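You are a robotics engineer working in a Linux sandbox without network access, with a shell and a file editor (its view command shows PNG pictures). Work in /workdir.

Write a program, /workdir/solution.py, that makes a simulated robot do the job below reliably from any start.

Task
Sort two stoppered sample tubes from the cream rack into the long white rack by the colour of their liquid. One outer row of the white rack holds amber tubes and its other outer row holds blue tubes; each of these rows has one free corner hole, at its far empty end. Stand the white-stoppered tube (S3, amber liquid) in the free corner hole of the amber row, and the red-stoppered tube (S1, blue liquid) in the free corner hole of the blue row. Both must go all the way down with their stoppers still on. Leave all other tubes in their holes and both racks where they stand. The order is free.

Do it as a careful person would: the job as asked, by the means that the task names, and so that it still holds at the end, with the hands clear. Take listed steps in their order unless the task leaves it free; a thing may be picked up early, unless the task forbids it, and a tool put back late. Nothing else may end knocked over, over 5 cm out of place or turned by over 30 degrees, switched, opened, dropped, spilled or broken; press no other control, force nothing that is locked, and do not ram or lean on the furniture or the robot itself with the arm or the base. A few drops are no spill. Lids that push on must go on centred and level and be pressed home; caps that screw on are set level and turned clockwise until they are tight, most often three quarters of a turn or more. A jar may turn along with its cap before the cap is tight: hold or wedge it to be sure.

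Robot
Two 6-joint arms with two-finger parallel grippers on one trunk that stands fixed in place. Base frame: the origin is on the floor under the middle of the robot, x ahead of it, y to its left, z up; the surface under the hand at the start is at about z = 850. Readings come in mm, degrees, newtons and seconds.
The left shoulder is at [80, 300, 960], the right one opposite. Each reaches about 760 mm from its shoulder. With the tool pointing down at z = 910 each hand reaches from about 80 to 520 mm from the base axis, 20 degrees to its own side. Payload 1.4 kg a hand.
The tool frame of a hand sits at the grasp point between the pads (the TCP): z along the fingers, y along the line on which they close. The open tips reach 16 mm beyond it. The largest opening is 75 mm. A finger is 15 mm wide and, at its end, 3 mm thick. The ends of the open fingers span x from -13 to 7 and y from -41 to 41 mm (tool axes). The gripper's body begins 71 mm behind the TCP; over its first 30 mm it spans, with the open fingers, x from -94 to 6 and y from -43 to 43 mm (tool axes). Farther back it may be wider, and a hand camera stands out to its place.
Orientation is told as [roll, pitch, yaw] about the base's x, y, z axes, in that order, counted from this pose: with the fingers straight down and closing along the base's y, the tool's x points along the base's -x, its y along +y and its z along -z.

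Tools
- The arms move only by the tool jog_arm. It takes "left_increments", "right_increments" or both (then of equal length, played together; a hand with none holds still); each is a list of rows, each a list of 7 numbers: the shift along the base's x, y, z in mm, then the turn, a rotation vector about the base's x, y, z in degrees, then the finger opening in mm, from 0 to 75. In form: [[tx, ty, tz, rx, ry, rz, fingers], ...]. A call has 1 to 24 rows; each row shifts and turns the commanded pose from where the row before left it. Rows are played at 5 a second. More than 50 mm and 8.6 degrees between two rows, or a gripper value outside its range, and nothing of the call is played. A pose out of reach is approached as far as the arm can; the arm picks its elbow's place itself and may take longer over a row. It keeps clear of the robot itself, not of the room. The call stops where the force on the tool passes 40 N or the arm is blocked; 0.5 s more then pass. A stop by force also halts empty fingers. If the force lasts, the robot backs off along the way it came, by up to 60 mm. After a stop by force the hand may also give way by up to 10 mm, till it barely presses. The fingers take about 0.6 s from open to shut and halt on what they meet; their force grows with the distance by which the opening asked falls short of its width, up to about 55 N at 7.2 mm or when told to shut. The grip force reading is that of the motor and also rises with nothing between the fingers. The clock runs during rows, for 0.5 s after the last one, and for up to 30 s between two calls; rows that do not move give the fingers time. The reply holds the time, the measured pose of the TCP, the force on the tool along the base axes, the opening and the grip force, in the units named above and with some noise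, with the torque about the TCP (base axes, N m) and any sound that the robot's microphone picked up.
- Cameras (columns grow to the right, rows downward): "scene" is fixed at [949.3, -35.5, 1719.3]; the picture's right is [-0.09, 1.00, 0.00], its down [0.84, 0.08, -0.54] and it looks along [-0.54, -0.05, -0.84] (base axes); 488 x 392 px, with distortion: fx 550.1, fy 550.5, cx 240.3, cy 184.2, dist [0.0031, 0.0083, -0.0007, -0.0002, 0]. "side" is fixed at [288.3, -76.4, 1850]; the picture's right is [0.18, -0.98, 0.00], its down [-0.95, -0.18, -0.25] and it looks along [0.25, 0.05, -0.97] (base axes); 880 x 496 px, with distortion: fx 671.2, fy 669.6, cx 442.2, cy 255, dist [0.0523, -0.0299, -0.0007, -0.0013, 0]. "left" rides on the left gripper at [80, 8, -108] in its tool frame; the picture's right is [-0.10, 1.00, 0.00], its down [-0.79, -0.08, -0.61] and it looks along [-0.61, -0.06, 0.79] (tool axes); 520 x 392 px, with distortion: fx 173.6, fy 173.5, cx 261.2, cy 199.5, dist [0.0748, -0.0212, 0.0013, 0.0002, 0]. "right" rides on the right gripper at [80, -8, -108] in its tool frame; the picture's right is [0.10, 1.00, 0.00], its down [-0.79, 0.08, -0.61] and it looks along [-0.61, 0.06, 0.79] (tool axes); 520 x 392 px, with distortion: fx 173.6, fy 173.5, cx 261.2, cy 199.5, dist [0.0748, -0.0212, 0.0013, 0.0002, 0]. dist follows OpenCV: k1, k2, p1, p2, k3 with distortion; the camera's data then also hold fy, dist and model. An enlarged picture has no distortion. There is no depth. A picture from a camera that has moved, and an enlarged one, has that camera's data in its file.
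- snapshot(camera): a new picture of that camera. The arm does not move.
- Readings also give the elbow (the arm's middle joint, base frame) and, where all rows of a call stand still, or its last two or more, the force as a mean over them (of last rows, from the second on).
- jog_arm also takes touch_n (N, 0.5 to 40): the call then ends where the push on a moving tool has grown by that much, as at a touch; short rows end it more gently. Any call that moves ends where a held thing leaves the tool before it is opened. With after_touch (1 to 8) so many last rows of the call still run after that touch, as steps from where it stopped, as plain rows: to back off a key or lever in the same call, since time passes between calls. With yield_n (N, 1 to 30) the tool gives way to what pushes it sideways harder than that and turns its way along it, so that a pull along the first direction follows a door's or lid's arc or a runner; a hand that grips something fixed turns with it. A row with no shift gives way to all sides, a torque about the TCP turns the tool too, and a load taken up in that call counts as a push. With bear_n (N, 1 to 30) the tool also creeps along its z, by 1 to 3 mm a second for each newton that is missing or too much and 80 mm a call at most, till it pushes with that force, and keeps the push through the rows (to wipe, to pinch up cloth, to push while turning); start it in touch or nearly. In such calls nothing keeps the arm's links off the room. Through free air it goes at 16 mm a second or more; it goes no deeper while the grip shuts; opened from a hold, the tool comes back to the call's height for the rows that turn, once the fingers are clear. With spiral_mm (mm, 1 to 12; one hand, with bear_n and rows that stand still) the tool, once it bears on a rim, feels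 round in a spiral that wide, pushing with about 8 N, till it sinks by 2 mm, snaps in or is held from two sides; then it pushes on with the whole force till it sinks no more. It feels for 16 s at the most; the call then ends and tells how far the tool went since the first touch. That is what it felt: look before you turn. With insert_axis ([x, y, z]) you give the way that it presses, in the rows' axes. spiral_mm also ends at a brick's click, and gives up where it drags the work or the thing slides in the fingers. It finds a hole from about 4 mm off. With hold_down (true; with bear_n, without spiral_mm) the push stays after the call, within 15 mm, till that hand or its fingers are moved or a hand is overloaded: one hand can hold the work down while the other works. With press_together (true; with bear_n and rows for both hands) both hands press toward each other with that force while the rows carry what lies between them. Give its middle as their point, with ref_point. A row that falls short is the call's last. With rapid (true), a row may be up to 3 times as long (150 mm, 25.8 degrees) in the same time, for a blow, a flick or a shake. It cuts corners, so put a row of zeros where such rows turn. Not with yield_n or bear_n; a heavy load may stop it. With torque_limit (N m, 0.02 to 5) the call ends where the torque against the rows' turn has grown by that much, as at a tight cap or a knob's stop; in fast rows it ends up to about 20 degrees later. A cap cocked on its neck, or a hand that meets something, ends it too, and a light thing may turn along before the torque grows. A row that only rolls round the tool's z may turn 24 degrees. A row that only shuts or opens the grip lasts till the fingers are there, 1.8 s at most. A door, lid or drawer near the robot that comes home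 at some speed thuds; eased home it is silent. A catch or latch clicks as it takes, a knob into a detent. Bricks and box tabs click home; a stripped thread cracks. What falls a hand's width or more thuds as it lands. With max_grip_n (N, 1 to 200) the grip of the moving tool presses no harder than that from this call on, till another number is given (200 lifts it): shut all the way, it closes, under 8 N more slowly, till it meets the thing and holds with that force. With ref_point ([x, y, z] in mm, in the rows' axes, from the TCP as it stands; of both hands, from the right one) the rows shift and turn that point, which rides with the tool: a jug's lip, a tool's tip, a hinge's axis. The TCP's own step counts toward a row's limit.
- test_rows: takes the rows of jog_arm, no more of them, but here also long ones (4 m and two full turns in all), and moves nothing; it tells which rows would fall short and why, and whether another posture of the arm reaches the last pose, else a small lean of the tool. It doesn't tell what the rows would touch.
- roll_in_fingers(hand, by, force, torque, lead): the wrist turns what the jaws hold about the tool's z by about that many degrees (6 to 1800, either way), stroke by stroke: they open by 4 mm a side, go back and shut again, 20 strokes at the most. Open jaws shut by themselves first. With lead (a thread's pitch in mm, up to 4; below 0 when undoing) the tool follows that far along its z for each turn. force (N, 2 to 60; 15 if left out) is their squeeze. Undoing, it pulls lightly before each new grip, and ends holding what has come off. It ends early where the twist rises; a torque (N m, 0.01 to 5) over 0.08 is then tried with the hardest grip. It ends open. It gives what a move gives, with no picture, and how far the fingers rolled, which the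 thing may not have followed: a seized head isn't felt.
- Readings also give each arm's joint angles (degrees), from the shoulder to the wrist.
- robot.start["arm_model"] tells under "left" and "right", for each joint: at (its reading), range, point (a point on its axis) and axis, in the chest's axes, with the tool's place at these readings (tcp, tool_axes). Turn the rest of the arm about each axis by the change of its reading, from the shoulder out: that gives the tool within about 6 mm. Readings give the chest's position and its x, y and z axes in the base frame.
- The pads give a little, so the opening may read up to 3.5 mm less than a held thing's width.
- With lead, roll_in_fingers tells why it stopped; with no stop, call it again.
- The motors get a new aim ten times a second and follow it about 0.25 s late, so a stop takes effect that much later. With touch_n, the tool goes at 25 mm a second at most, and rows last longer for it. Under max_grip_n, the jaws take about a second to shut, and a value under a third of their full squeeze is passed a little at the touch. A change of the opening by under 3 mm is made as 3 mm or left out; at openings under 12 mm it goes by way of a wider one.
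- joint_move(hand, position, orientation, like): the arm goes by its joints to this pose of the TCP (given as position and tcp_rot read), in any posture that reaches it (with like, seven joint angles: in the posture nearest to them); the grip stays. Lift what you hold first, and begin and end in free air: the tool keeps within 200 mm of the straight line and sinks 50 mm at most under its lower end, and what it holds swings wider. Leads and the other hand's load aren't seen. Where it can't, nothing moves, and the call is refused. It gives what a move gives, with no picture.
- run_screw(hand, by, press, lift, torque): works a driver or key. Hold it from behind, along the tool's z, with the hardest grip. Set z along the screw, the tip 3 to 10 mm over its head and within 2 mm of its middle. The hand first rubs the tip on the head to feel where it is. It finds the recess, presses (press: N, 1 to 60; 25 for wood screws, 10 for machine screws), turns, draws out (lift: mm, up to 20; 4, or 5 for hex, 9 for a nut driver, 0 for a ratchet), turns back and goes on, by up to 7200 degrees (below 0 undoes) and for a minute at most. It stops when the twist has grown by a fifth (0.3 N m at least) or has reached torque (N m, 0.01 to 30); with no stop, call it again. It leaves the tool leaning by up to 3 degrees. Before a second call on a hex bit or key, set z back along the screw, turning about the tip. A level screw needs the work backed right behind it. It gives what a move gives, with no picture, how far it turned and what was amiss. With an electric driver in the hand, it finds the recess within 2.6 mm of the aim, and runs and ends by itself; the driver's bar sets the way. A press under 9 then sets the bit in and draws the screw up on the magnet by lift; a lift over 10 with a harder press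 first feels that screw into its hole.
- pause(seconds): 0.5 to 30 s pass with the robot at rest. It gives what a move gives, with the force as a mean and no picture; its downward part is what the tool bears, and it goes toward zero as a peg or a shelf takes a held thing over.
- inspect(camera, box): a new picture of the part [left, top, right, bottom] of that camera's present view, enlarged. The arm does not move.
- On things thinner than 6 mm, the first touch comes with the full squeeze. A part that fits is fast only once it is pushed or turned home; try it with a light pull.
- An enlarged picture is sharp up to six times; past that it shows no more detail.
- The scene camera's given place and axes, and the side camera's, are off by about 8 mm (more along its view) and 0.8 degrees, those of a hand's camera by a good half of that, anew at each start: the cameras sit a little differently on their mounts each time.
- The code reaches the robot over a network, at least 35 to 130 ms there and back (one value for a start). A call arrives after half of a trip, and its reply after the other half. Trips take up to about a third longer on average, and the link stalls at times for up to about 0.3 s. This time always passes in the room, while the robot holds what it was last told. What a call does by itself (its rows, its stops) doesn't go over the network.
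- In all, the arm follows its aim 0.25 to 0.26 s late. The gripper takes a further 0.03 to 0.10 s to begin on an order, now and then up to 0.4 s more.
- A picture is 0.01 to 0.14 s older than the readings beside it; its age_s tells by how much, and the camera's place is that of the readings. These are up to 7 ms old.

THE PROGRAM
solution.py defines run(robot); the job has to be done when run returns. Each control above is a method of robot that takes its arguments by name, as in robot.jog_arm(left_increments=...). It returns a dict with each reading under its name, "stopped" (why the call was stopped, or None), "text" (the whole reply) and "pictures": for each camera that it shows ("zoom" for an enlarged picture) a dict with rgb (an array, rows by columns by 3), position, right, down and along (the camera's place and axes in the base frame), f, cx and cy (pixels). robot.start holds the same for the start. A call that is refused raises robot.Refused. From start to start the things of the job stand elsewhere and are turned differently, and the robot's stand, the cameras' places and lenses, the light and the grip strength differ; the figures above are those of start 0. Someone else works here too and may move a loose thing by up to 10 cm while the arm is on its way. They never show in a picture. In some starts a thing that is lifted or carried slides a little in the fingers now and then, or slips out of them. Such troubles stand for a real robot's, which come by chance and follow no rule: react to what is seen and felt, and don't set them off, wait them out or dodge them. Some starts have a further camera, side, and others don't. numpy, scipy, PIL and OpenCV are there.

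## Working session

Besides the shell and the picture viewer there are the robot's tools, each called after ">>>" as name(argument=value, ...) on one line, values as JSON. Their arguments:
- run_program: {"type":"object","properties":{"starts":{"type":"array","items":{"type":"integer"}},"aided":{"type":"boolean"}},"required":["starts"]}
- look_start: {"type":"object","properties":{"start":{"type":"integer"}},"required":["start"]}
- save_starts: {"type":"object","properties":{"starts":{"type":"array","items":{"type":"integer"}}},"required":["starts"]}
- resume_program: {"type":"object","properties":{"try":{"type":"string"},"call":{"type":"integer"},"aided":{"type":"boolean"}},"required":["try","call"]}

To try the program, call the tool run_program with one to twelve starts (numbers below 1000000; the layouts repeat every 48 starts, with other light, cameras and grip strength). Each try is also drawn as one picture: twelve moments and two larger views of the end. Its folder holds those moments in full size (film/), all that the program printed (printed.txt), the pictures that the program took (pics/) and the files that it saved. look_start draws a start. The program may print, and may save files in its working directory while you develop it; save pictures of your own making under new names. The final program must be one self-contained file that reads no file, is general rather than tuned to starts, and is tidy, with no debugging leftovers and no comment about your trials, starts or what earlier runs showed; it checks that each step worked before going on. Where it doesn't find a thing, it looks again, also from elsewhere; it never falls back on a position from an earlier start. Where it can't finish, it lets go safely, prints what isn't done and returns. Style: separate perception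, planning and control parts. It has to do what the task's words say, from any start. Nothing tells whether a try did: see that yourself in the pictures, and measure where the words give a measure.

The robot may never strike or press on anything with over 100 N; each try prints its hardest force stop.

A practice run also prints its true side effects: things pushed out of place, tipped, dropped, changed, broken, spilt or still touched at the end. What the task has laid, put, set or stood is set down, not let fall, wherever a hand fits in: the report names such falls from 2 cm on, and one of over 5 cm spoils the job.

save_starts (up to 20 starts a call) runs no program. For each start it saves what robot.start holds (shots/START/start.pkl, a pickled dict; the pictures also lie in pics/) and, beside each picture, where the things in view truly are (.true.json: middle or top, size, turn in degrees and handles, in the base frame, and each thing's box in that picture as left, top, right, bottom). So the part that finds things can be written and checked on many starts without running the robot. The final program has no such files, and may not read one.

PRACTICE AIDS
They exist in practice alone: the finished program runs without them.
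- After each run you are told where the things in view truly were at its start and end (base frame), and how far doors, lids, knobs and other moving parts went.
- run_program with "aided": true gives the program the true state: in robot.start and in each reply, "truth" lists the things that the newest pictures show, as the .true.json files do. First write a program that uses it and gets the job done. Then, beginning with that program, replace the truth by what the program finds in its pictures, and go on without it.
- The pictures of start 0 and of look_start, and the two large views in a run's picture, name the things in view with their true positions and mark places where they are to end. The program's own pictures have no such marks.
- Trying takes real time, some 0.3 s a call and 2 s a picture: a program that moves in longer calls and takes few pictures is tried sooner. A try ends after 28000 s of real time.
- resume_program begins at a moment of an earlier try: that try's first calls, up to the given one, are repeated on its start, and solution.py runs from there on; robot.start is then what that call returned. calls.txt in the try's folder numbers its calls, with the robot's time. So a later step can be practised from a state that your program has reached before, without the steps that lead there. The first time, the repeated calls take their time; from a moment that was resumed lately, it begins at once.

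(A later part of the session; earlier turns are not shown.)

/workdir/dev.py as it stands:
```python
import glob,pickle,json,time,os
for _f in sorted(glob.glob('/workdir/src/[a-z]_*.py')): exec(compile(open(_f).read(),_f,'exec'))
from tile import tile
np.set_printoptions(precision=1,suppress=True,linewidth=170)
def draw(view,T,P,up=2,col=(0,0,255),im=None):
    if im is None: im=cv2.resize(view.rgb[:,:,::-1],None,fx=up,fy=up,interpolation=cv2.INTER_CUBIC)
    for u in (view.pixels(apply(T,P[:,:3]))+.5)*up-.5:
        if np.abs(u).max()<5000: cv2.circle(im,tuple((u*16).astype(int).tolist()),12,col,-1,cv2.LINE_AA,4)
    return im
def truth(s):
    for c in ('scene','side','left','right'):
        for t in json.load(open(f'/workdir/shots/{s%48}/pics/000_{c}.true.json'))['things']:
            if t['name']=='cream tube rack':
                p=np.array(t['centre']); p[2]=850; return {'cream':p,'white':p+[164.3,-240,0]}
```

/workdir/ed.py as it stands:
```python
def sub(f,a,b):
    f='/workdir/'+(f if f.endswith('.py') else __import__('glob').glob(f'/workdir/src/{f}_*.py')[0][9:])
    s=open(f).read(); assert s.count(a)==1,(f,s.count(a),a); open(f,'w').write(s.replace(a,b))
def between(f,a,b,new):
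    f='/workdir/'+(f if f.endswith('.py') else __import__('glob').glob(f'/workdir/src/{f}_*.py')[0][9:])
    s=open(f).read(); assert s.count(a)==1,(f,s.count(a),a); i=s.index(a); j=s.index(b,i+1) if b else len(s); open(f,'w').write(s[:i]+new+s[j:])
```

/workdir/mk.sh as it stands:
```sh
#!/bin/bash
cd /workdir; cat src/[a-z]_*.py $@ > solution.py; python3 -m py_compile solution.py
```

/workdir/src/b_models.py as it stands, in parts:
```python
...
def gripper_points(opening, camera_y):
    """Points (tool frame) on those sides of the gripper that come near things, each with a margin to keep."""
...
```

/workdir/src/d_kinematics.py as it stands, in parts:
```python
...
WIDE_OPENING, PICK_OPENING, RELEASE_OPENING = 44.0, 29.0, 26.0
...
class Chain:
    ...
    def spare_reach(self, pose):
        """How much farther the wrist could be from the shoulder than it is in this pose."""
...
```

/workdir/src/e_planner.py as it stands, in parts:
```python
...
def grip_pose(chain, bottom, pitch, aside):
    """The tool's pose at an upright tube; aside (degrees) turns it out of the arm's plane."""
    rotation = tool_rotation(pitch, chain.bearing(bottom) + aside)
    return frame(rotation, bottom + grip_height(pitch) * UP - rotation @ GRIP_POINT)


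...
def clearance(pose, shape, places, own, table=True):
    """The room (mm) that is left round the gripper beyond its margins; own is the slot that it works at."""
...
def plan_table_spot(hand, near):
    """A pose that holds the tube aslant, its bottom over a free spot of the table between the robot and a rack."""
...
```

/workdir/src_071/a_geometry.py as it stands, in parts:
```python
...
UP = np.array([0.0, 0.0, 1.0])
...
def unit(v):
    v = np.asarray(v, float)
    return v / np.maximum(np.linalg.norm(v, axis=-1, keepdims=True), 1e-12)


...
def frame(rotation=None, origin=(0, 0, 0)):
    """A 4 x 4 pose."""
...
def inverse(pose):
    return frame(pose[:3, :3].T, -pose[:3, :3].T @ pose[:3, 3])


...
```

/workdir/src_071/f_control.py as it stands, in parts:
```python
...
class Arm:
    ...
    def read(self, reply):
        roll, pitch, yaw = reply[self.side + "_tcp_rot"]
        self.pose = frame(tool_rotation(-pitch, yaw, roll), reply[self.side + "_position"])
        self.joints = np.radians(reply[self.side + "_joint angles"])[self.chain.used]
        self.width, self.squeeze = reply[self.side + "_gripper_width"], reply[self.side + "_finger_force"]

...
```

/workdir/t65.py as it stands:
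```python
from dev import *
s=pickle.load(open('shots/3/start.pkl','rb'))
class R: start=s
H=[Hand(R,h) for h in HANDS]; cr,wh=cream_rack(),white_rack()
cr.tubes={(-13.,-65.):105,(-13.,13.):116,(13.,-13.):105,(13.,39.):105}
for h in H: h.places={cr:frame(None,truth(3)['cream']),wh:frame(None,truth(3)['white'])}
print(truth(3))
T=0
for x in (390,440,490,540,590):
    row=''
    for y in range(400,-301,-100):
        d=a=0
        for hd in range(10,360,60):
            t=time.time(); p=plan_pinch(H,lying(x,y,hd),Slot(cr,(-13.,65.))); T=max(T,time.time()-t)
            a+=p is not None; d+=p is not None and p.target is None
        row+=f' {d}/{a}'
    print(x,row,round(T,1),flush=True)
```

```bash
cd /workdir; cat > t81.py <<'E'
exec(open('t65.py').read().split('T=0')[0])
import time
for s in range(0,40,3):
    t=truth(s)
    for h in H: h.places={cr:frame(None,t['cream']),wh:frame(None,t['white'])}
    for h in H:
        if np.sign(h.chain.base[1])*t['white'][1]<-60: continue
        b=np.array([550.,0,900]); h.held=inverse(grip_pose(h.chain,b,68,0))@frame(None,b)
        t0=time.time(); p=plan_table_spot(h,wh); dt=time.time()-t0
        sh=gripper_points(PICK_OPENING,h.camera_y); tip=(p@h.held)[:3,3]
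        on=frame(None,(0,0,-25))@p; fw=unit(p[:3,2]*(1,1,0))
        print(s,h.side[0],np.round(t['white'][:2]),'spot',np.round(tip[:2]),'tcp',np.round(p[:2,3]),[round(clearance(frame(None,d*fw)@on,sh,h.places,None,False)) for d in (0,30,60,90)],'spare',round(h.chain.spare_reach(p@frame(None,50*UP))),f'{dt:.1f}s')
E
timeout 100 python3 t81.py
```

```text
{'cream': array([546., 190., 850.]), 'white': array([710.3, -50. , 850. ])}
0 r [ 664. -143.] spot [ 449. -333.] tcp [ 491. -337.] [95, 73, 45, 31] spare 118 0.3s
3 l [710. -50.] spot [430.  10.] tcp [463. -16.] [78, 94, 94, 77] spare 44 0.3s
3 r [710. -50.] spot [ 490. -110.] tcp [529. -93.] [84, 61, 42, 22] spare 44 0.2s
6 l [614.  23.] spot [430.  23.] tcp [464.  -2.] [56, 41, 23, -1] spare 52 0.3s
6 r [614.  23.] spot [430.  23.] tcp [462.  51.] [67, 50, 27, 5] spare 25 0.2s
9 r [ 560. -100.] spot [ 400. -290.] tcp [ 443. -289.] [50, 26, 10, -1] spare 162 0.2s
12 l [664.  -3.] spot [449.  57.] tcp [485.  34.] [67, 70, 50, 25] spare 55 0.3s
12 r [664.  -3.] spot [449. -63.] tcp [485. -41.] [81, 59, 42, 24] spare 58 0.3s
15 r [ 614. -123.] spot [ 430. -313.] tcp [ 472. -314.] [73, 43, 26, 10] spare 135 0.2s
18 r [ 614. -121.] spot [ 430. -311.] tcp [ 472. -312.] [72, 43, 25, 10] spare 135 0.2s
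21 l [572. -50.] spot [412. -50.] tcp [442. -80.] [42, 29, 7, -14] spare 20 0.3s
21 r [572. -50.] spot [ 412. -240.] tcp [ 454. -233.] [54, 24, 6, -12] spare 147 0.3s
24 r [ 614. -121.] spot [ 430. -311.] tcp [ 472. -312.] [72, 43, 25, 10] spare 135 0.3s
27 l [789. -50.] spot [430.  10.] tcp [463. -16.] [105, 100, 110, 126] spare 44 0.3s
27 r [789. -50.] spot [ 530. -240.] tcp [ 572. -235.] [131, 106, 84, 59] spare 41 0.3s
30 l [614.  85.] spot [430. -35.] tcp [462. -64.] [68, 51, 31, 29] spare 17 0.3s
33 l [551. -50.] spot [391. -50.] tcp [421. -81.] [43, 29, 9, -11] spare 33 0.3s
33 r [551. -50.] spot [ 391. -240.] tcp [ 433. -232.] [54, 25, 6, -13] spare 165 0.2s
36 l [614.  22.] spot [430.  22.] tcp [464.  -4.] [56, 41, 23, -1] spare 51 0.3s
36 r [614.  22.] spot [430.  22.] tcp [462.  50.] [67, 50, 27, 5] spare 25 0.3s
39 l [716. -50.] spot [430.  10.] tcp [463. -16.] [78, 94, 99, 82] spare 44 0.3s
39 r [716. -50.] spot [ 493. -110.] tcp [532. -93.] [87, 64, 44, 25] spare 42 0.3s
```

```bash
cd /workdir; PYTHONPATH=. python3 -c "
from ed import *
sub('h','room < 14.0','room < 9.0')" && ./mk.sh && python3 -c "import solution" && python3 -m pyflakes solution.py 2>&1 | head -3; awk 'length>120' solution.py; diff solution_071.py solution.py | grep -c '^[<>]'; cp -r src src_072; cp solution.py solution_072.py
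```

```text
python3.13: No module named pyflakes
42
```

>>> run_program(starts=[4888,7242,11225,14923,26001,38450,61207,77777,84308,99999])

```text
start 4888: the program ran to its end; ended at 345 s after 340 calls; force stops 0; side effects: none; picture: runs/072_start4888/film.png
truly, at the start (base frame, mm): sample tube middle [487.0, 161.0, 905.0], turned -90.0 degrees; white rack back row hole 15 top [697.0, -199.0, 887.0], turned -90.0 degrees; sample tube middle [487.0, 213.0, 905.0], turned -90.0 degrees; white rack front row hole 1 top [631.0, 13.0, 887.0], turned -90.0 degrees; tube stopper middle [487.0, 213.0, 957.0], turned -90.0 degrees; glass test tube middle [512.0, 186.0, 905.0], turned -90.0 degrees; tube stopper middle [487.0, 161.0, 957.0], turned -90.0 degrees; cream tube rack middle [500.0, 147.0, 881.0], turned -90.0 degrees; glass test tube middle [512.0, 135.0, 905.0], turned -90.0 degrees; blank tube middle [487.0, 83.0, 905.0], turned -90.0 degrees; glass test tube middle [633.0, -199.0, 937.0], turned -90.0 degrees; glass test tube middle [633.0, -184.0, 937.0], turned -90.0 degrees; glass test tube middle [633.0, -169.0, 937.0], turned -90.0 degrees; glass test tube middle [633.0, -154.0, 937.0], turned -90.0 degrees; glass test tube middle [632.0, -138.0, 937.0], turned -90.0 degrees; glass test tube middle [632.0, -123.0, 937.0], turned -90.0 degrees
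truly, at the end (base frame, mm): sample tube middle [697.0, -199.0, 937.0], turned -129.0 degrees; white rack back row hole 15 top [697.0, -199.0, 887.0], turned -90.0 degrees; sample tube middle [632.0, 14.0, 937.0], turned -86.0 degrees; white rack front row hole 1 top [631.0, 13.0, 887.0], turned -90.0 degrees; glass test tube middle [633.0, -199.0, 937.0], turned -90.0 degrees; glass test tube middle [633.0, -184.0, 937.0], turned -90.0 degrees; tube stopper middle [698.0, -198.0, 989.0], turned -129.0 degrees; glass test tube middle [633.0, -169.0, 937.0], turned -90.0 degrees; glass test tube middle [633.0, -154.0, 937.0], turned -90.0 degrees; glass test tube middle [633.0, -138.0, 937.0], turned -90.0 degrees; controller power switch middle [687.0, -544.0, 913.0], turned to -9.0 degrees (shut -9.0, open 9.0); glass test tube middle [632.0, -123.0, 937.0], turned -90.0 degrees; vortex mixer speed dial middle [628.0, 648.0, 883.0], turned to 0.0 degrees (shut 0.0, open 140.0); glass test tube middle [632.0, -108.0, 937.0], turned -90.0 degrees; vortex mixer mode dial middle [628.0, 703.0, 883.0], turned to 50.0 degrees (shut 0.0, open 100.0); controller test button middle [685.0, -609.0, 909.0], slid to -0.0 (shut 0.0, open 2.0)
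truly, parts that move: vortex mixer speed dial turns from 0 (shut) to 140 (open) degrees: 0 at the start, 0 to 0 on the way, 0 at the end; vortex mixer mode dial turns from 0 (shut) to 100 (open) degrees: 50 at the start, 50 to 50 on the way, 50 at the end; controller reset button slides from 0 (shut) to 2 (open) mm: -0 at the start, -0 to -0 on the way, -0 at the end; controller test button slides from 0 (shut) to 2 (open) mm: -0 at the start, -0 to -0 on the way, -0 at the end; vortex mixer cup slides from 0 (shut) to 3 (open) mm: -0 at the start, -0 to -0 on the way, -0 at the end; controller power switch turns from -9 (shut) to 9 (open) degrees: -9 at the start, -9 to -9 on the way, -9 at the end
S1 (blue, red stopper) is in its hole
S3 (amber, white stopper) is in its hole

start 7242: the program ran to its end; ended at 371 s after 403 calls; force stops 0; side effects: none; picture: runs/072_start7242/film.png
truly, at the start (base frame, mm): sample tube middle [437.0, 397.0, 905.0], turned -90.0 degrees; white rack back row hole 15 top [647.0, 36.0, 887.0], turned -90.0 degrees; sample tube middle [437.0, 449.0, 905.0], turned -90.0 degrees; white rack front row hole 1 top [581.0, 248.0, 887.0], turned -90.0 degrees; tube stopper middle [437.0, 449.0, 957.0], turned -90.0 degrees; glass test tube middle [462.0, 422.0, 905.0], turned -90.0 degrees; tube stopper middle [437.0, 397.0, 957.0], turned -90.0 degrees; controller power switch middle [637.0, -544.0, 913.0], turned to -9.0 degrees (shut -9.0, open 9.0); cream tube rack middle [450.0, 383.0, 881.0], turned -90.0 degrees; glass test tube middle [462.0, 371.0, 905.0], turned -90.0 degrees; glass test tube middle [583.0, 36.0, 937.0], turned -90.0 degrees; controller test button middle [635.0, -609.0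, 909.0], slid to -0.0 (shut 0.0, open 2.0); vortex mixer speed dial middle [578.0, 648.0, 883.0], turned to 0.0 degrees (shut 0.0, open 140.0); blank tube middle [437.0, 319.0, 905.0], turned -90.0 degrees; glass test tube middle [583.0, 51.0, 937.0], turned -90.0 degrees; glass test tube middle [583.0, 66.0, 937.0], turned -90.0 degrees
truly, at the end (base frame, mm): sample tube middle [647.0, 35.0, 937.0], turned -132.0 degrees; white rack back row hole 15 top [647.0, 36.0, 887.0], turned -90.0 degrees; sample tube middle [581.0, 248.0, 937.0], turned -116.0 degrees; white rack front row hole 1 top [581.0, 248.0, 887.0], turned -90.0 degrees; glass test tube middle [462.0, 422.0, 905.0], turned -90.0 degrees; glass test tube middle [462.0, 370.0, 905.0], turned -90.0 degrees; cream tube rack middle [450.0, 382.0, 881.0], turned -90.0 degrees; vortex mixer speed dial middle [578.0, 648.0, 883.0], turned to 0.0 degrees (shut 0.0, open 140.0); controller power switch middle [637.0, -544.0, 913.0], turned to -9.0 degrees (shut -9.0, open 9.0); blank tube middle [437.0, 318.0, 905.0], turned -90.0 degrees; vortex mixer cup middle [677.0, 675.0, 951.0], slid to -0.0 (shut 0.0, open 3.0); controller test button middle [635.0, -609.0, 909.0], slid to -0.0 (shut 0.0, open 2.0); vortex mixer middle [665.0, 675.0, 893.0], turned -90.0 degrees; controller reset button middle [633.0, -654.0, 909.0], slid to -0.0 (shut 0.0, open 2.0); tube stopper middle [581.0, 247.0, 989.0], turned -116.0 degrees
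truly, parts that move: controller power switch turns from -9 (shut) to 9 (open) degrees: -9 at the start, -9 to -9 on the way, -9 at the end; controller test button slides from 0 (shut) to 2 (open) mm: -0 at the start, -0 to -0 on the way, -0 at the end; vortex mixer speed dial turns from 0 (shut) to 140 (open) degrees: 0 at the start, 0 to 0 on the way, 0 at the end; colorimeter power switch turns from -9 (shut) to 9 (open) degrees: -9 at the start, -9 to -9 on the way, -9 at the end; colorimeter filter dial turns from 0 (shut) to 110 (open) degrees: 0 at the start, 0 to 0 on the way, 0 at the end; vortex mixer cup slides from 0 (shut) to 3 (open) mm: -0 at the start, -0 to -0 on the way, -0 at the end; vortex mixer mode dial turns from 0 (shut) to 100 (open) degrees: 50 at the start, 50 to 50 on the way, 50 at the end; controller reset button slides from 0 (shut) to 2 (open) mm: -0 at the start, -0 to -0 on the way, -0 at the end
S1 (blue, red stopper) is in its hole
S3 (amber, white stopper) is in its hole

start 11225: the program ran to its end; ended at 335 s after 336 calls; force stops 0; side effects: none; picture: runs/072_start11225/film.png
truly, at the start (base frame, mm): sample tube middle [448.0, 254.0, 905.0], turned -90.0 degrees; white rack back row hole 15 top [658.0, -106.0, 887.0], turned -90.0 degrees; sample tube middle [448.0, 306.0, 905.0], turned -90.0 degrees; white rack front row hole 1 top [592.0, 106.0, 887.0], turned -90.0 degrees; tube stopper middle [448.0, 306.0, 957.0], turned -90.0 degrees; tube stopper middle [448.0, 254.0, 957.0], turned -90.0 degrees; cream tube rack middle [461.0, 240.0, 881.0], turned -90.0 degrees; glass test tube middle [473.0, 279.0, 905.0], turned -90.0 degrees; glass test tube middle [473.0, 228.0, 905.0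], turned -90.0 degrees; blank tube middle [448.0, 176.0, 905.0], turned -90.0 degrees; glass test tube middle [594.0, -106.0, 937.0], turned -90.0 degrees; glass test tube middle [594.0, -91.0, 937.0], turned -90.0 degrees; glass test tube middle [594.0, -76.0, 937.0], turned -90.0 degrees; glass test tube middle [594.0, -61.0, 937.0], turned -90.0 degrees; glass test tube middle [593.0, -45.0, 937.0], turned -90.0 degrees; glass test tube middle [593.0, -30.0, 937.0], turned -90.0 degrees
truly, at the end (base frame, mm): sample tube middle [658.0, -106.0, 937.0], turned -110.0 degrees; white rack back row hole 15 top [658.0, -106.0, 887.0], turned -90.0 degrees; sample tube middle [592.0, 106.0, 937.0], turned -94.0 degrees; white rack front row hole 1 top [592.0, 106.0, 887.0], turned -90.0 degrees; controller power switch middle [687.0, -544.0, 913.0], turned to -9.0 degrees (shut -9.0, open 9.0); vortex mixer speed dial middle [628.0, 648.0, 883.0], turned to 0.0 degrees (shut 0.0, open 140.0); glass test tube middle [594.0, -106.0, 937.0], turned -90.0 degrees; tube stopper middle [659.0, -105.0, 989.0], turned -110.0 degrees; glass test tube middle [594.0, -91.0, 937.0], turned -90.0 degrees; vortex mixer mode dial middle [628.0, 703.0, 883.0], turned to 50.0 degrees (shut 0.0, open 100.0); glass test tube middle [472.0, 280.0, 905.0], turned -90.0 degrees; glass test tube middle [594.0, -76.0, 937.0], turned -90.0 degrees; controller test button middle [685.0, -609.0, 909.0], slid to -0.0 (shut 0.0, open 2.0); glass test tube middle [594.0, -61.0, 937.0], turned -90.0 degrees; vortex mixer cup middle [727.0, 675.0, 951.0], slid to -0.0 (shut 0.0, open 3.0); glass test tube middle [594.0, -45.0, 937.0], turned -90.0 degrees
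truly, parts that move: controller power switch turns from -9 (shut) to 9 (open) degrees: -9 at the start, -9 to -9 on the way, -9 at the end; vortex mixer speed dial turns from 0 (shut) to 140 (open) degrees: 0 at the start, 0 to 0 on the way, 0 at the end; vortex mixer mode dial turns from 0 (shut) to 100 (open) degrees: 50 at the start, 50 to 50 on the way, 50 at the end; controller reset button slides from 0 (shut) to 2 (open) mm: -0 at the start, -0 to -0 on the way, -0 at the end; controller test button slides from 0 (shut) to 2 (open) mm: -0 at the start, -0 to -0 on the way, -0 at the end; vortex mixer cup slides from 0 (shut) to 3 (open) mm: -0 at the start, -0 to -0 on the way, -0 at the end; colorimeter filter dial turns from 0 (shut) to 110 (open) degrees: 0 at the start, 0 to 0 on the way, 0 at the end
S1 (blue, red stopper) is in its hole
S3 (amber, white stopper) is in its hole

start 14923: the program ran to its end; ended at 439 s after 421 calls; force stops 0; side effects: none; picture: runs/072_start14923/film.png
truly, at the start (base frame, mm): sample tube middle [581.0, 104.0, 905.0], turned -90.0 degrees; white rack back row hole 15 top [791.0, -256.0, 887.0], turned -90.0 degrees; sample tube middle [581.0, 156.0, 905.0], turned -90.0 degrees; white rack front row hole 1 top [725.0, -44.0, 887.0], turned -90.0 degrees; tube stopper middle [581.0, 156.0, 957.0], turned -90.0 degrees; vortex mixer speed dial middle [578.0, 498.0, 883.0], turned to 0.0 degrees (shut 0.0, open 140.0); glass test tube middle [606.0, 129.0, 905.0], turned -90.0 degrees; tube stopper middle [581.0, 104.0, 957.0], turned -90.0 degrees; cream tube rack middle [594.0, 90.0, 881.0], turned -90.0 degrees; glass test tube middle [606.0, 78.0, 905.0], turned -90.0 degrees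; vortex mixer mode dial middle [578.0, 553.0, 883.0], turned to 50.0 degrees (shut 0.0, open 100.0); blank tube middle [581.0, 26.0, 905.0], turned -90.0 degrees; glass test tube middle [727.0, -256.0, 937.0], turned -90.0 degrees; glass test tube middle [727.0, -241.0, 937.0], turned -90.0 degrees; glass test tube middle [727.0, -226.0, 937.0], turned -90.0 degrees; glass test tube middle [727.0, -211.0, 937.0], turned -90.0 degrees
truly, at the end (base frame, mm): sample tube middle [790.0, -256.0, 937.0], turned -139.0 degrees; white rack back row hole 15 top [791.0, -256.0, 887.0], turned -90.0 degrees; sample tube middle [726.0, -44.0, 937.0], turned -84.0 degrees; white rack front row hole 1 top [725.0, -44.0, 887.0], turned -90.0 degrees; vortex mixer mode dial middle [578.0, 553.0, 883.0], turned to 50.0 degrees (shut 0.0, open 100.0); vortex mixer speed dial middle [578.0, 498.0, 883.0], turned to 0.0 degrees (shut 0.0, open 140.0); glass test tube middle [727.0, -256.0, 937.0], turned -90.0 degrees; glass test tube middle [727.0, -241.0, 937.0], turned -90.0 degrees; glass test tube middle [727.0, -226.0, 937.0], turned -90.0 degrees; glass test tube middle [727.0, -211.0, 937.0], turned -90.0 degrees; vortex mixer cup middle [677.0, 525.0, 951.0], slid to -0.0 (shut 0.0, open 3.0); tube stopper middle [790.0, -255.0, 989.0], turned -139.0 degrees; glass test tube middle [726.0, -195.0, 937.0], turned -90.0 degrees; glass test tube middle [726.0, -180.0, 937.0], turned -90.0 degrees; glass test tube middle [726.0, -165.0, 937.0], turned -90.0 degrees; vortex mixer middle [665.0, 525.0, 893.0], turned -90.0 degrees
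truly, parts that move: vortex mixer speed dial turns from 0 (shut) to 140 (open) degrees: 0 at the start, 0 to 0 on the way, 0 at the end; vortex mixer mode dial turns from 0 (shut) to 100 (open) degrees: 50 at the start, 50 to 50 on the way, 50 at the end; vortex mixer cup slides from 0 (shut) to 3 (open) mm: -0 at the start, -0 to -0 on the way, -0 at the end; controller power switch turns from -9 (shut) to 9 (open) degrees: -9 at the start, -9 to -9 on the way, -9 at the end; controller test button slides from 0 (shut) to 2 (open) mm: -0 at the start, -0 to -0 on the way, -0 at the end; controller reset button slides from 0 (shut) to 2 (open) mm: -0 at the start, -0 to -0 on the way, -0 at the end; colorimeter lid turns from 0 (shut) to 100 (open) degrees: -0 at the start, -0 to -0 on the way, -0 at the end; colorimeter filter dial turns from 0 (shut) to 110 (open) degrees: 0 at the start, 0 to 0 on the way, 0 at the end
S1 (blue, red stopper) is in its hole
S3 (amber, white stopper) is in its hole

start 26001: the program ran to its end; ended at 331 s after 337 calls; force stops 0; side effects: none; picture: runs/072_start26001/film.png
truly, at the start (base frame, mm): sample tube middle [374.0, 204.0, 905.0], turned -90.0 degrees; white rack back row hole 15 top [584.0, -156.0, 887.0], turned -90.0 degrees; sample tube middle [374.0, 256.0, 905.0], turned -90.0 degrees; white rack front row hole 1 top [518.0, 56.0, 887.0], turned -90.0 degrees; glass test tube middle [399.0, 229.0, 905.0], turned -90.0 degrees; tube stopper middle [374.0, 256.0, 957.0], turned -90.0 degrees; cream tube rack middle [387.0, 190.0, 881.0], turned -90.0 degrees; glass test tube middle [399.0, 178.0, 905.0], turned -90.0 degrees; tube stopper middle [374.0, 204.0, 957.0], turned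 -90.0 degrees; glass test tube middle [520.0, -156.0, 937.0], turned -90.0 degrees; glass test tube middle [520.0, -141.0, 937.0], turned -90.0 degrees; blank tube middle [374.0, 126.0, 905.0], turned -90.0 degrees; glass test tube middle [520.0, -126.0, 937.0], turned -90.0 degrees; glass test tube middle [520.0, -111.0, 937.0], turned -90.0 degrees; glass test tube middle [519.0, -95.0, 937.0], turned -90.0 degrees; glass test tube middle [519.0, -80.0, 937.0], turned -90.0 degrees
truly, at the end (base frame, mm): sample tube middle [583.0, -156.0, 937.0], turned -130.0 degrees; white rack back row hole 15 top [584.0, -156.0, 887.0], turned -90.0 degrees; sample tube middle [518.0, 56.0, 937.0], turned -75.0 degrees; white rack front row hole 1 top [518.0, 56.0, 887.0], turned -90.0 degrees; tube stopper middle [584.0, -155.0, 989.0], turned -130.0 degrees; glass test tube middle [520.0, -156.0, 937.0], turned -90.0 degrees; glass test tube middle [520.0, -141.0, 937.0], turned -90.0 degrees; glass test tube middle [520.0, -126.0, 937.0], turned -90.0 degrees; glass test tube middle [520.0, -111.0, 937.0], turned -90.0 degrees; vortex mixer speed dial middle [578.0, 598.0, 883.0], turned to 0.0 degrees (shut 0.0, open 140.0); glass test tube middle [519.0, -95.0, 937.0], turned -90.0 degrees; controller power switch middle [637.0, -594.0, 913.0], turned to -9.0 degrees (shut -9.0, open 9.0); glass test tube middle [519.0, -80.0, 937.0], turned -90.0 degrees; glass test tube middle [519.0, -65.0, 937.0], turned -90.0 degrees; glass test tube middle [584.0, -49.0, 937.0], turned -90.0 degrees; vortex mixer middle [665.0, 625.0, 893.0], turned -90.0 degrees
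truly, parts that move: controller test button slides from 0 (shut) to 2 (open) mm: -0 at the start, -0 to -0 on the way, -0 at the end; controller power switch turns from -9 (shut) to 9 (open) degrees: -9 at the start, -9 to -9 on the way, -9 at the end; vortex mixer speed dial turns from 0 (shut) to 140 (open) degrees: 0 at the start, 0 to 0 on the way, 0 at the end; vortex mixer mode dial turns from 0 (shut) to 100 (open) degrees: 50 at the start, 50 to 50 on the way, 50 at the end; vortex mixer cup slides from 0 (shut) to 3 (open) mm: -0 at the start, -0 to -0 on the way, -0 at the end
S1 (blue, red stopper) is in its hole
S3 (amber, white stopper) is in its hole

start 38450: the program ran to its end; ended at 541 s after 495 calls; force stops 0; side effects: none; picture: runs/072_start38450/film.png
truly, at the start (base frame, mm): sample tube middle [437.0, 247.0, 905.0], turned -90.0 degrees; white rack back row hole 15 top [647.0, -114.0, 887.0], turned -90.0 degrees; sample tube middle [437.0, 299.0, 905.0], turned -90.0 degrees; white rack front row hole 1 top [581.0, 98.0, 887.0], turned -90.0 degrees; tube stopper middle [437.0, 299.0, 957.0], turned -90.0 degrees; tube stopper middle [437.0, 247.0, 957.0], turned -90.0 degrees; glass test tube middle [462.0, 272.0, 905.0], turned -90.0 degrees; cream tube rack middle [450.0, 233.0, 881.0], turned -90.0 degrees; glass test tube middle [462.0, 221.0, 905.0], turned -90.0 degrees; blank tube middle [437.0, 169.0, 905.0], turned -90.0 degrees; glass test tube middle [583.0, -114.0, 937.0], turned -90.0 degrees; glass test tube middle [583.0, -99.0, 937.0], turned -90.0 degrees; glass test tube middle [583.0, -84.0, 937.0], turned -90.0 degrees; glass test tube middle [583.0, -69.0, 937.0], turned -90.0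 degrees; glass test tube middle [582.0, -53.0, 937.0], turned -90.0 degrees; glass test tube middle [582.0, -38.0, 937.0], turned -90.0 degrees
truly, at the end (base frame, mm): sample tube middle [647.0, -114.0, 937.0], turned -126.0 degrees; white rack back row hole 15 top [647.0, -114.0, 887.0], turned -90.0 degrees; sample tube middle [582.0, 98.0, 937.0], turned -84.0 degrees; white rack front row hole 1 top [581.0, 98.0, 887.0], turned -90.0 degrees; vortex mixer speed dial middle [578.0, 598.0, 883.0], turned to 0.0 degrees (shut 0.0, open 140.0); vortex mixer mode dial middle [578.0, 653.0, 883.0], turned to 50.0 degrees (shut 0.0, open 100.0); tube stopper middle [647.0, -113.0, 989.0], turned -126.0 degrees; glass test tube middle [583.0, -114.0, 937.0], turned -90.0 degrees; controller power switch middle [637.0, -594.0, 913.0], turned to -9.0 degrees (shut -9.0, open 9.0); vortex mixer cup middle [677.0, 625.0, 951.0], slid to -0.0 (shut 0.0, open 3.0); glass test tube middle [583.0, -99.0, 937.0], turned -90.0 degrees; glass test tube middle [583.0, -84.0, 937.0], turned -90.0 degrees; vortex mixer middle [665.0, 625.0, 893.0], turned -90.0 degrees; glass test tube middle [583.0, -69.0, 937.0], turned -90.0 degrees; colorimeter filter dial middle [614.0, 784.0, 921.0], turned to 0.0 degrees (shut 0.0, open 110.0); glass test tube middle [462.0, 275.0, 905.0], turned -90.0 degrees
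truly, parts that move: controller power switch turns from -9 (shut) to 9 (open) degrees: -9 at the start, -9 to -9 on the way, -9 at the end; vortex mixer mode dial turns from 0 (shut) to 100 (open) degrees: 50 at the start, 50 to 50 on the way, 50 at the end; controller test button slides from 0 (shut) to 2 (open) mm: -0 at the start, -0 to -0 on the way, -0 at the end; controller reset button slides from 0 (shut) to 2 (open) mm: -0 at the start, -0 to -0 on the way, -0 at the end; vortex mixer speed dial turns from 0 (shut) to 140 (open) degrees: 0 at the start, 0 to 0 on the way, 0 at the end; colorimeter filter dial turns from 0 (shut) to 110 (open) degrees: 0 at the start, 0 to 0 on the way, 0 at the end; vortex mixer cup slides from 0 (shut) to 3 (open) mm: -0 at the start, -0 to -0 on the way, -0 at the end; colorimeter power switch turns from -9 (shut) to 9 (open) degrees: -9 at the start, -9 to -9 on the way, -9 at the end
the tube has slid in the fingers and is put back
S1 (blue, red stopper) is in its hole
S3 (amber, white stopper) is in its hole

start 61207: the program ran to its end; ended at 377 s after 393 calls; force stops 0; side effects: none; picture: runs/072_start61207/film.png
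truly, at the start (base frame, mm): sample tube middle [437.0, 405.0, 905.0], turned -90.0 degrees; white rack back row hole 15 top [647.0, 45.0, 887.0], turned -90.0 degrees; sample tube middle [437.0, 457.0, 905.0], turned -90.0 degrees; white rack front row hole 1 top [581.0, 257.0, 887.0], turned -90.0 degrees; tube stopper middle [437.0, 457.0, 957.0], turned -90.0 degrees; glass test tube middle [462.0, 430.0, 905.0], turned -90.0 degrees; tube stopper middle [437.0, 405.0, 957.0], turned -90.0 degrees; cream tube rack middle [450.0, 391.0, 881.0], turned -90.0 degrees; controller power switch middle [637.0, -544.0, 913.0], turned to -9.0 degrees (shut -9.0, open 9.0); glass test tube middle [462.0, 379.0, 905.0], turned -90.0 degrees; blank tube middle [437.0, 327.0, 905.0], turned -90.0 degrees; vortex mixer speed dial middle [578.0, 648.0, 883.0], turned to 0.0 degrees (shut 0.0, open 140.0); controller test button middle [635.0, -609.0, 909.0], slid to -0.0 (shut 0.0, open 2.0); glass test tube middle [583.0, 45.0, 937.0], turned -90.0 degrees; vortex mixer mode dial middle [578.0, 703.0, 883.0], turned to 50.0 degrees (shut 0.0, open 100.0); glass test tube middle [583.0, 60.0, 937.0], turned -90.0 degrees
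truly, at the end (base frame, mm): sample tube middle [646.0, 45.0, 937.0], turned -129.0 degrees; white rack back row hole 15 top [647.0, 45.0, 887.0], turned -90.0 degrees; sample tube middle [581.0, 257.0, 937.0], turned -116.0 degrees; white rack front row hole 1 top [581.0, 257.0, 887.0], turned -90.0 degrees; glass test tube middle [462.0, 430.0, 905.0], turned -90.0 degrees; glass test tube middle [462.0, 379.0, 905.0], turned -90.0 degrees; cream tube rack middle [450.0, 391.0, 881.0], turned -90.0 degrees; vortex mixer speed dial middle [578.0, 648.0, 883.0], turned to 0.0 degrees (shut 0.0, open 140.0); blank tube middle [437.0, 327.0, 905.0], turned -90.0 degrees; vortex mixer mode dial middle [578.0, 703.0, 883.0], turned to 50.0 degrees (shut 0.0, open 100.0); controller power switch middle [637.0, -544.0, 913.0], turned to -9.0 degrees (shut -9.0, open 9.0); vortex mixer cup middle [677.0, 675.0, 951.0], slid to -0.0 (shut 0.0, open 3.0); vortex mixer middle [665.0, 675.0, 893.0], turned -90.0 degrees; controller test button middle [635.0, -609.0, 909.0], slid to -0.0 (shut 0.0, open 2.0); tube stopper middle [580.0, 257.0, 989.0], turned -116.0 degrees; colorimeter power switch middle [579.0, 830.0, 881.0], turned to -9.0 degrees (shut -9.0, open 9.0)
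truly, parts that move: controller power switch turns from -9 (shut) to 9 (open) degrees: -9 at the start, -9 to -9 on the way, -9 at the end; vortex mixer speed dial turns from 0 (shut) to 140 (open) degrees: 0 at the start, 0 to 0 on the way, 0 at the end; controller test button slides from 0 (shut) to 2 (open) mm: -0 at the start, -0 to -0 on the way, -0 at the end; vortex mixer mode dial turns from 0 (shut) to 100 (open) degrees: 50 at the start, 50 to 50 on the way, 50 at the end; colorimeter power switch turns from -9 (shut) to 9 (open) degrees: -9 at the start, -9 to -9 on the way, -9 at the end; colorimeter filter dial turns from 0 (shut) to 110 (open) degrees: 0 at the start, 0 to 0 on the way, 0 at the end; controller reset button slides from 0 (shut) to 2 (open) mm: -0 at the start, -0 to -0 on the way, -0 at the end; vortex mixer cup slides from 0 (shut) to 3 (open) mm: -0 at the start, -0 to -0 on the way, -0 at the end
S1 (blue, red stopper) is in its hole
S3 (amber, white stopper) is in its hole

start 77777: the program ran to its end; ended at 404 s after 373 calls; force stops 0; side effects: none; picture: runs/072_start77777/film.png
truly, at the start (base frame, mm): sample tube middle [504.0, 104.0, 905.0], turned -90.0 degrees; white rack back row hole 15 top [714.0, -256.0, 887.0], turned -90.0 degrees; sample tube middle [504.0, 156.0, 905.0], turned -90.0 degrees; white rack front row hole 1 top [648.0, -44.0, 887.0], turned -90.0 degrees; tube stopper middle [504.0, 156.0, 957.0], turned -90.0 degrees; glass test tube middle [529.0, 129.0, 905.0], turned -90.0 degrees; tube stopper middle [504.0, 104.0, 957.0], turned -90.0 degrees; cream tube rack middle [517.0, 90.0, 881.0], turned -90.0 degrees; glass test tube middle [529.0, 78.0, 905.0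], turned -90.0 degrees; glass test tube middle [650.0, -256.0, 937.0], turned -90.0 degrees; glass test tube middle [650.0, -241.0, 937.0], turned -90.0 degrees; vortex mixer speed dial middle [578.0, 498.0, 883.0], turned to 0.0 degrees (shut 0.0, open 140.0); glass test tube middle [650.0, -226.0, 937.0], turned -90.0 degrees; glass test tube middle [650.0, -211.0, 937.0], turned -90.0 degrees; glass test tube middle [649.0, -195.0, 937.0], turned -90.0 degrees; glass test tube middle [649.0, -180.0, 937.0], turned -90.0 degrees
truly, at the end (base frame, mm): sample tube middle [714.0, -256.0, 937.0], turned -129.0 degrees; white rack back row hole 15 top [714.0, -256.0, 887.0], turned -90.0 degrees; sample tube middle [648.0, -44.0, 937.0], turned -88.0 degrees; white rack front row hole 1 top [648.0, -44.0, 887.0], turned -90.0 degrees; vortex mixer mode dial middle [578.0, 553.0, 883.0], turned to 50.0 degrees (shut 0.0, open 100.0); glass test tube middle [650.0, -256.0, 937.0], turned -90.0 degrees; glass test tube middle [650.0, -241.0, 937.0], turned -90.0 degrees; vortex mixer speed dial middle [578.0, 498.0, 883.0], turned to 0.0 degrees (shut 0.0, open 140.0); tube stopper middle [714.0, -255.0, 989.0], turned -129.0 degrees; glass test tube middle [650.0, -226.0, 937.0], turned -90.0 degrees; glass test tube middle [650.0, -211.0, 937.0], turned -90.0 degrees; colorimeter filter dial middle [614.0, 684.0, 921.0], turned to 0.0 degrees (shut 0.0, open 110.0); colorimeter power switch middle [579.0, 680.0, 881.0], turned to -9.0 degrees (shut -9.0, open 9.0); glass test tube middle [650.0, -195.0, 937.0], turned -90.0 degrees; vortex mixer cup middle [677.0, 525.0, 951.0], slid to -0.0 (shut 0.0, open 3.0); glass test tube middle [649.0, -180.0, 937.0],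 turned -90.0 degrees
truly, parts that move: vortex mixer speed dial turns from 0 (shut) to 140 (open) degrees: 0 at the start, 0 to 0 on the way, 0 at the end; colorimeter power switch turns from -9 (shut) to 9 (open) degrees: -9 at the start, -9 to -9 on the way, -9 at the end; colorimeter filter dial turns from 0 (shut) to 110 (open) degrees: 0 at the start, 0 to 0 on the way, 0 at the end; vortex mixer mode dial turns from 0 (shut) to 100 (open) degrees: 50 at the start, 50 to 50 on the way, 50 at the end; colorimeter read button slides from 0 (shut) to 2 (open) mm: -0 at the start, -0 to -0 on the way, -0 at the end; colorimeter zero button slides from 0 (shut) to 2 (open) mm: -0 at the start, -0 to -0 on the way, -0 at the end; controller power switch turns from -9 (shut) to 9 (open) degrees: -9 at the start, -9 to -9 on the way, -9 at the end; controller test button slides from 0 (shut) to 2 (open) mm: -0 at the start, -0 to -0 on the way, -0 at the end
S1 (blue, red stopper) is in its hole
S3 (amber, white stopper) is in its hole

start 84308: the program ran to its end; ended at 339 s after 336 calls; force stops 0; side effects: none; picture: runs/072_start84308/film.png
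truly, at the start (base frame, mm): sample tube middle [437.0, 136.0, 905.0], turned -90.0 degrees; white rack back row hole 15 top [647.0, -225.0, 887.0], turned -90.0 degrees; sample tube middle [437.0, 188.0, 905.0], turned -90.0 degrees; white rack front row hole 1 top [581.0, -13.0, 887.0], turned -90.0 degrees; tube stopper middle [437.0, 188.0, 957.0], turned -90.0 degrees; glass test tube middle [462.0, 161.0, 905.0], turned -90.0 degrees; tube stopper middle [437.0, 136.0, 957.0], turned -90.0 degrees; cream tube rack middle [450.0, 122.0, 881.0], turned -90.0 degrees; glass test tube middle [462.0, 110.0, 905.0], turned -90.0 degrees; glass test tube middle [583.0, -225.0, 937.0], turned -90.0 degrees; glass test tube middle [583.0, -210.0, 937.0], turned -90.0 degrees; glass test tube middle [583.0, -195.0, 937.0], turned -90.0 degrees; glass test tube middle [583.0, -180.0, 937.0], turned -90.0 degrees; glass test tube middle [582.0, -164.0, 937.0], turned -90.0 degrees; blank tube middle [437.0, 58.0, 905.0], turned -90.0 degrees; glass test tube middle [582.0, -149.0, 937.0], turned -90.0 degrees
truly, at the end (base frame, mm): sample tube middle [647.0, -226.0, 937.0], turned -134.0 degrees; white rack back row hole 15 top [647.0, -225.0, 887.0], turned -90.0 degrees; sample tube middle [582.0, -12.0, 937.0], turned -128.0 degrees; white rack front row hole 1 top [581.0, -13.0, 887.0], turned -90.0 degrees; tube stopper middle [648.0, -226.0, 989.0], turned -134.0 degrees; glass test tube middle [583.0, -225.0, 937.0], turned -90.0 degrees; glass test tube middle [583.0, -210.0, 937.0], turned -90.0 degrees; glass test tube middle [583.0, -195.0, 937.0], turned -90.0 degrees; glass test tube middle [583.0, -180.0, 937.0], turned -90.0 degrees; vortex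 mixer speed dial middle [578.0, 598.0, 883.0], turned to 0.0 degrees (shut 0.0, open 140.0); glass test tube middle [582.0, -164.0, 937.0], turned -90.0 degrees; vortex mixer mode dial middle [578.0, 653.0, 883.0], turned to 50.0 degrees (shut 0.0, open 100.0); glass test tube middle [582.0, -149.0, 937.0], turned -90.0 degrees; glass test tube middle [582.0, -134.0, 937.0], turned -90.0 degrees; vortex mixer cup middle [677.0, 625.0, 951.0], slid to -0.0 (shut 0.0, open 3.0); controller power switch middle [637.0, -594.0, 913.0], turned to -9.0 degrees (shut -9.0, open 9.0)
truly, parts that move: vortex mixer mode dial turns from 0 (shut) to 100 (open) degrees: 50 at the start, 50 to 50 on the way, 50 at the end; vortex mixer speed dial turns from 0 (shut) to 140 (open) degrees: 0 at the start, 0 to 0 on the way, 0 at the end; colorimeter power switch turns from -9 (shut) to 9 (open) degrees: -9 at the start, -9 to -9 on the way, -9 at the end; colorimeter filter dial turns from 0 (shut) to 110 (open) degrees: 0 at the start, 0 to 0 on the way, 0 at the end; controller test button slides from 0 (shut) to 2 (open) mm: -0 at the start, -0 to -0 on the way, -0 at the end; controller reset button slides from 0 (shut) to 2 (open) mm: -0 at the start, -0 to -0 on the way, -0 at the end; controller power switch turns from -9 (shut) to 9 (open) degrees: -9 at the start, -9 to -9 on the way, -9 at the end; colorimeter read button slides from 0 (shut) to 2 (open) mm: -0 at the start, -0 to -0 on the way, -0 at the end
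S1 (blue, red stopper) is in its hole
S3 (amber, white stopper) is in its hole

start 99999: the program ran to its end; ended at 347 s after 346 calls; force stops 0; side effects: none; picture: runs/072_start99999/film.png
truly, at the start (base frame, mm): sample tube middle [437.0, 131.0, 905.0], turned -90.0 degrees; white rack back row hole 15 top [647.0, -229.0, 887.0], turned -90.0 degrees; sample tube middle [437.0, 183.0, 905.0], turned -90.0 degrees; white rack front row hole 1 top [581.0, -17.0, 887.0], turned -90.0 degrees; tube stopper middle [437.0, 183.0, 957.0], turned -90.0 degrees; glass test tube middle [462.0, 156.0, 905.0], turned -90.0 degrees; tube stopper middle [437.0, 131.0, 957.0], turned -90.0 degrees; cream tube rack middle [450.0, 117.0, 881.0], turned -90.0 degrees; glass test tube middle [583.0, -229.0, 937.0], turned -90.0 degrees; glass test tube middle [462.0, 105.0, 905.0], turned -90.0 degrees; glass test tube middle [583.0, -214.0, 937.0], turned -90.0 degrees; glass test tube middle [583.0, -199.0, 937.0], turned -90.0 degrees; glass test tube middle [583.0, -184.0, 937.0], turned -90.0 degrees; glass test tube middle [582.0, -168.0, 937.0], turned -90.0 degrees; glass test tube middle [582.0, -153.0, 937.0], turned -90.0 degrees; blank tube middle [437.0, 53.0, 905.0], turned -90.0 degrees
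truly, at the end (base frame, mm): sample tube middle [647.0, -230.0, 937.0], turned -139.0 degrees; white rack back row hole 15 top [647.0, -229.0, 887.0], turned -90.0 degrees; sample tube middle [580.0, -16.0, 937.0], turned -126.0 degrees; white rack front row hole 1 top [581.0, -17.0, 887.0], turned -90.0 degrees; tube stopper middle [647.0, -230.0, 989.0], turned -139.0 degrees; glass test tube middle [583.0, -229.0, 937.0], turned -90.0 degrees; glass test tube middle [583.0, -214.0, 937.0], turned -90.0 degrees; glass test tube middle [583.0, -199.0, 937.0], turned -90.0 degrees; glass test tube middle [583.0, -184.0, 937.0], turned -90.0 degrees; vortex mixer speed dial middle [578.0, 598.0, 883.0], turned to 0.0 degrees (shut 0.0, open 140.0); glass test tube middle [582.0, -168.0, 937.0], turned -90.0 degrees; vortex mixer mode dial middle [578.0, 653.0, 883.0], turned to 50.0 degrees (shut 0.0, open 100.0); glass test tube middle [582.0, -153.0, 937.0], turned -90.0 degrees; glass test tube middle [582.0, -138.0, 937.0], turned -90.0 degrees; vortex mixer cup middle [677.0, 625.0, 951.0], slid to -0.0 (shut 0.0, open 3.0); controller power switch middle [637.0, -594.0, 913.0], turned to -9.0 degrees (shut -9.0, open 9.0)
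truly, parts that move: vortex mixer mode dial turns from 0 (shut) to 100 (open) degrees: 50 at the start, 50 to 50 on the way, 50 at the end; vortex mixer speed dial turns from 0 (shut) to 140 (open) degrees: 0 at the start, 0 to 0 on the way, 0 at the end; colorimeter power switch turns from -9 (shut) to 9 (open) degrees: -9 at the start, -9 to -9 on the way, -9 at the end; controller test button slides from 0 (shut) to 2 (open) mm: -0 at the start, -0 to -0 on the way, -0 at the end; colorimeter filter dial turns from 0 (shut) to 110 (open) degrees: 0 at the start, 0 to 0 on the way, 0 at the end; controller reset button slides from 0 (shut) to 2 (open) mm: -0 at the start, -0 to -0 on the way, -0 at the end; controller power switch turns from -9 (shut) to 9 (open) degrees: -9 at the start, -9 to -9 on the way, -9 at the end; controller mode selector turns from 0 (shut) to 60 (open) degrees: 0 at the start, 0 to 0 on the way, 0 at the end
S1 (blue, red stopper) is in its hole
S3 (amber, white stopper) is in its hole
```

View /workdir/runs/072_start38450/film.png

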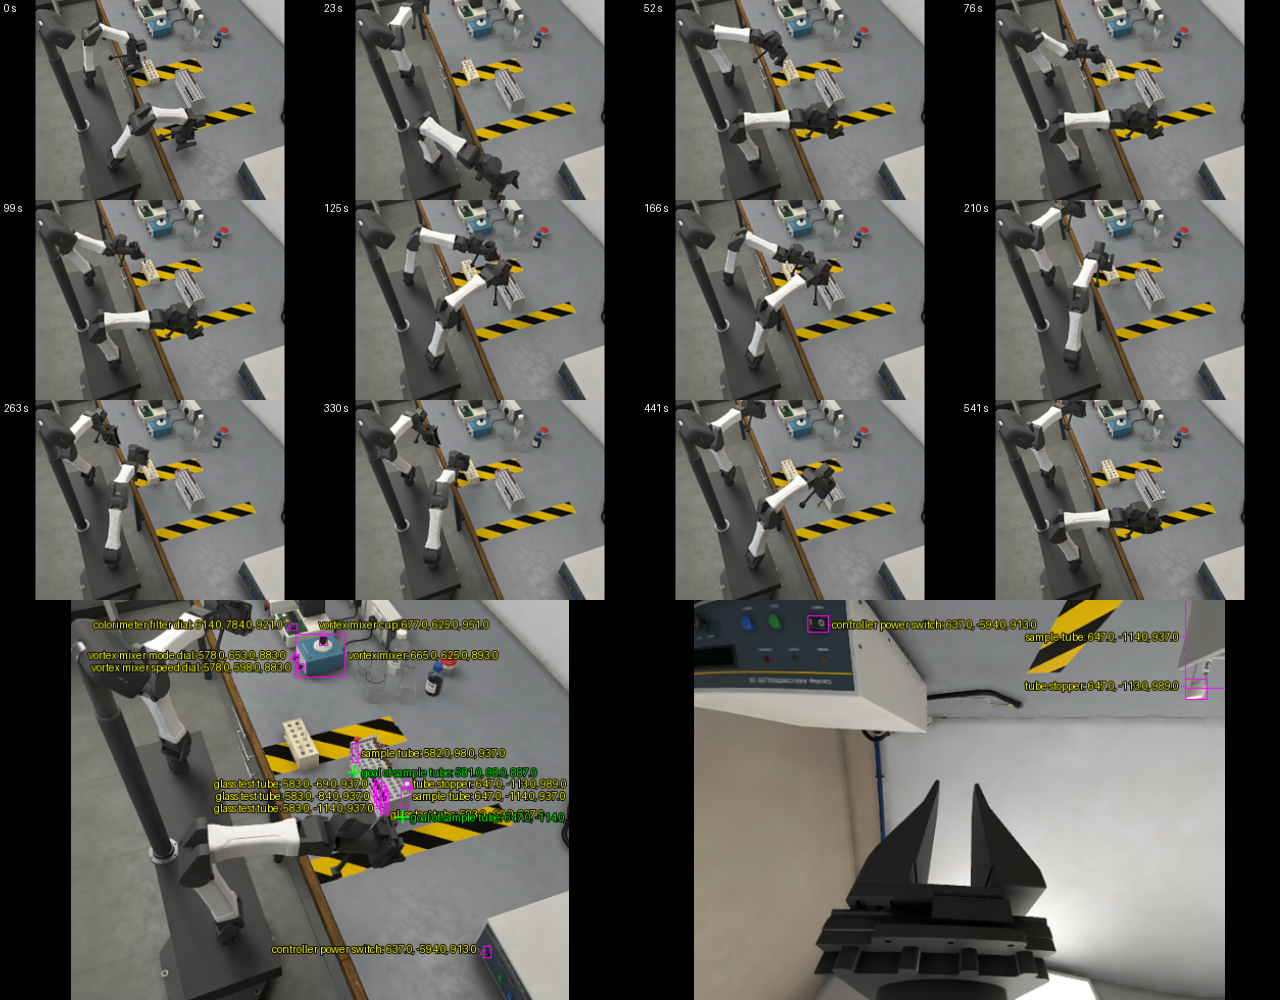

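```bash
cd /workdir; cmp solution.py solution_072.py && echo same; wc -l solution.py; grep -n "open(\|pickle\|truth\|TODO\|debug\|start [0-9]" solution.py; grep -n "print(" solution.py; cat runs/072_*/printed.txt | sort | uniq -c; ls runs/072_start38450/film | tr '\n' ' '; python3 - <<'E'
from PIL import Image
import glob
fs=sorted(glob.glob('/workdir/runs/072_*/film.png'))
im=Image.open(fs[0]); print(im.size)
E
```

```text
same
1962 solution.py
1942:            print(trouble)
1958:            print(name, "is in its hole" if colour in self.done else "is NOT in its hole")
     10 S1 (blue, red stopper) is in its hole
     10 S3 (amber, white stopper) is in its hole
      1 the tube has slid in the fingers and is put back
00_0s.png 01_23s.png 02_52s.png 03_76s.png 04_99s.png 05_125s.png 06_166s.png 07_210s.png 08_263s.png 09_330s.png 10_441s.png 11_541s.png (1280, 1000)
```

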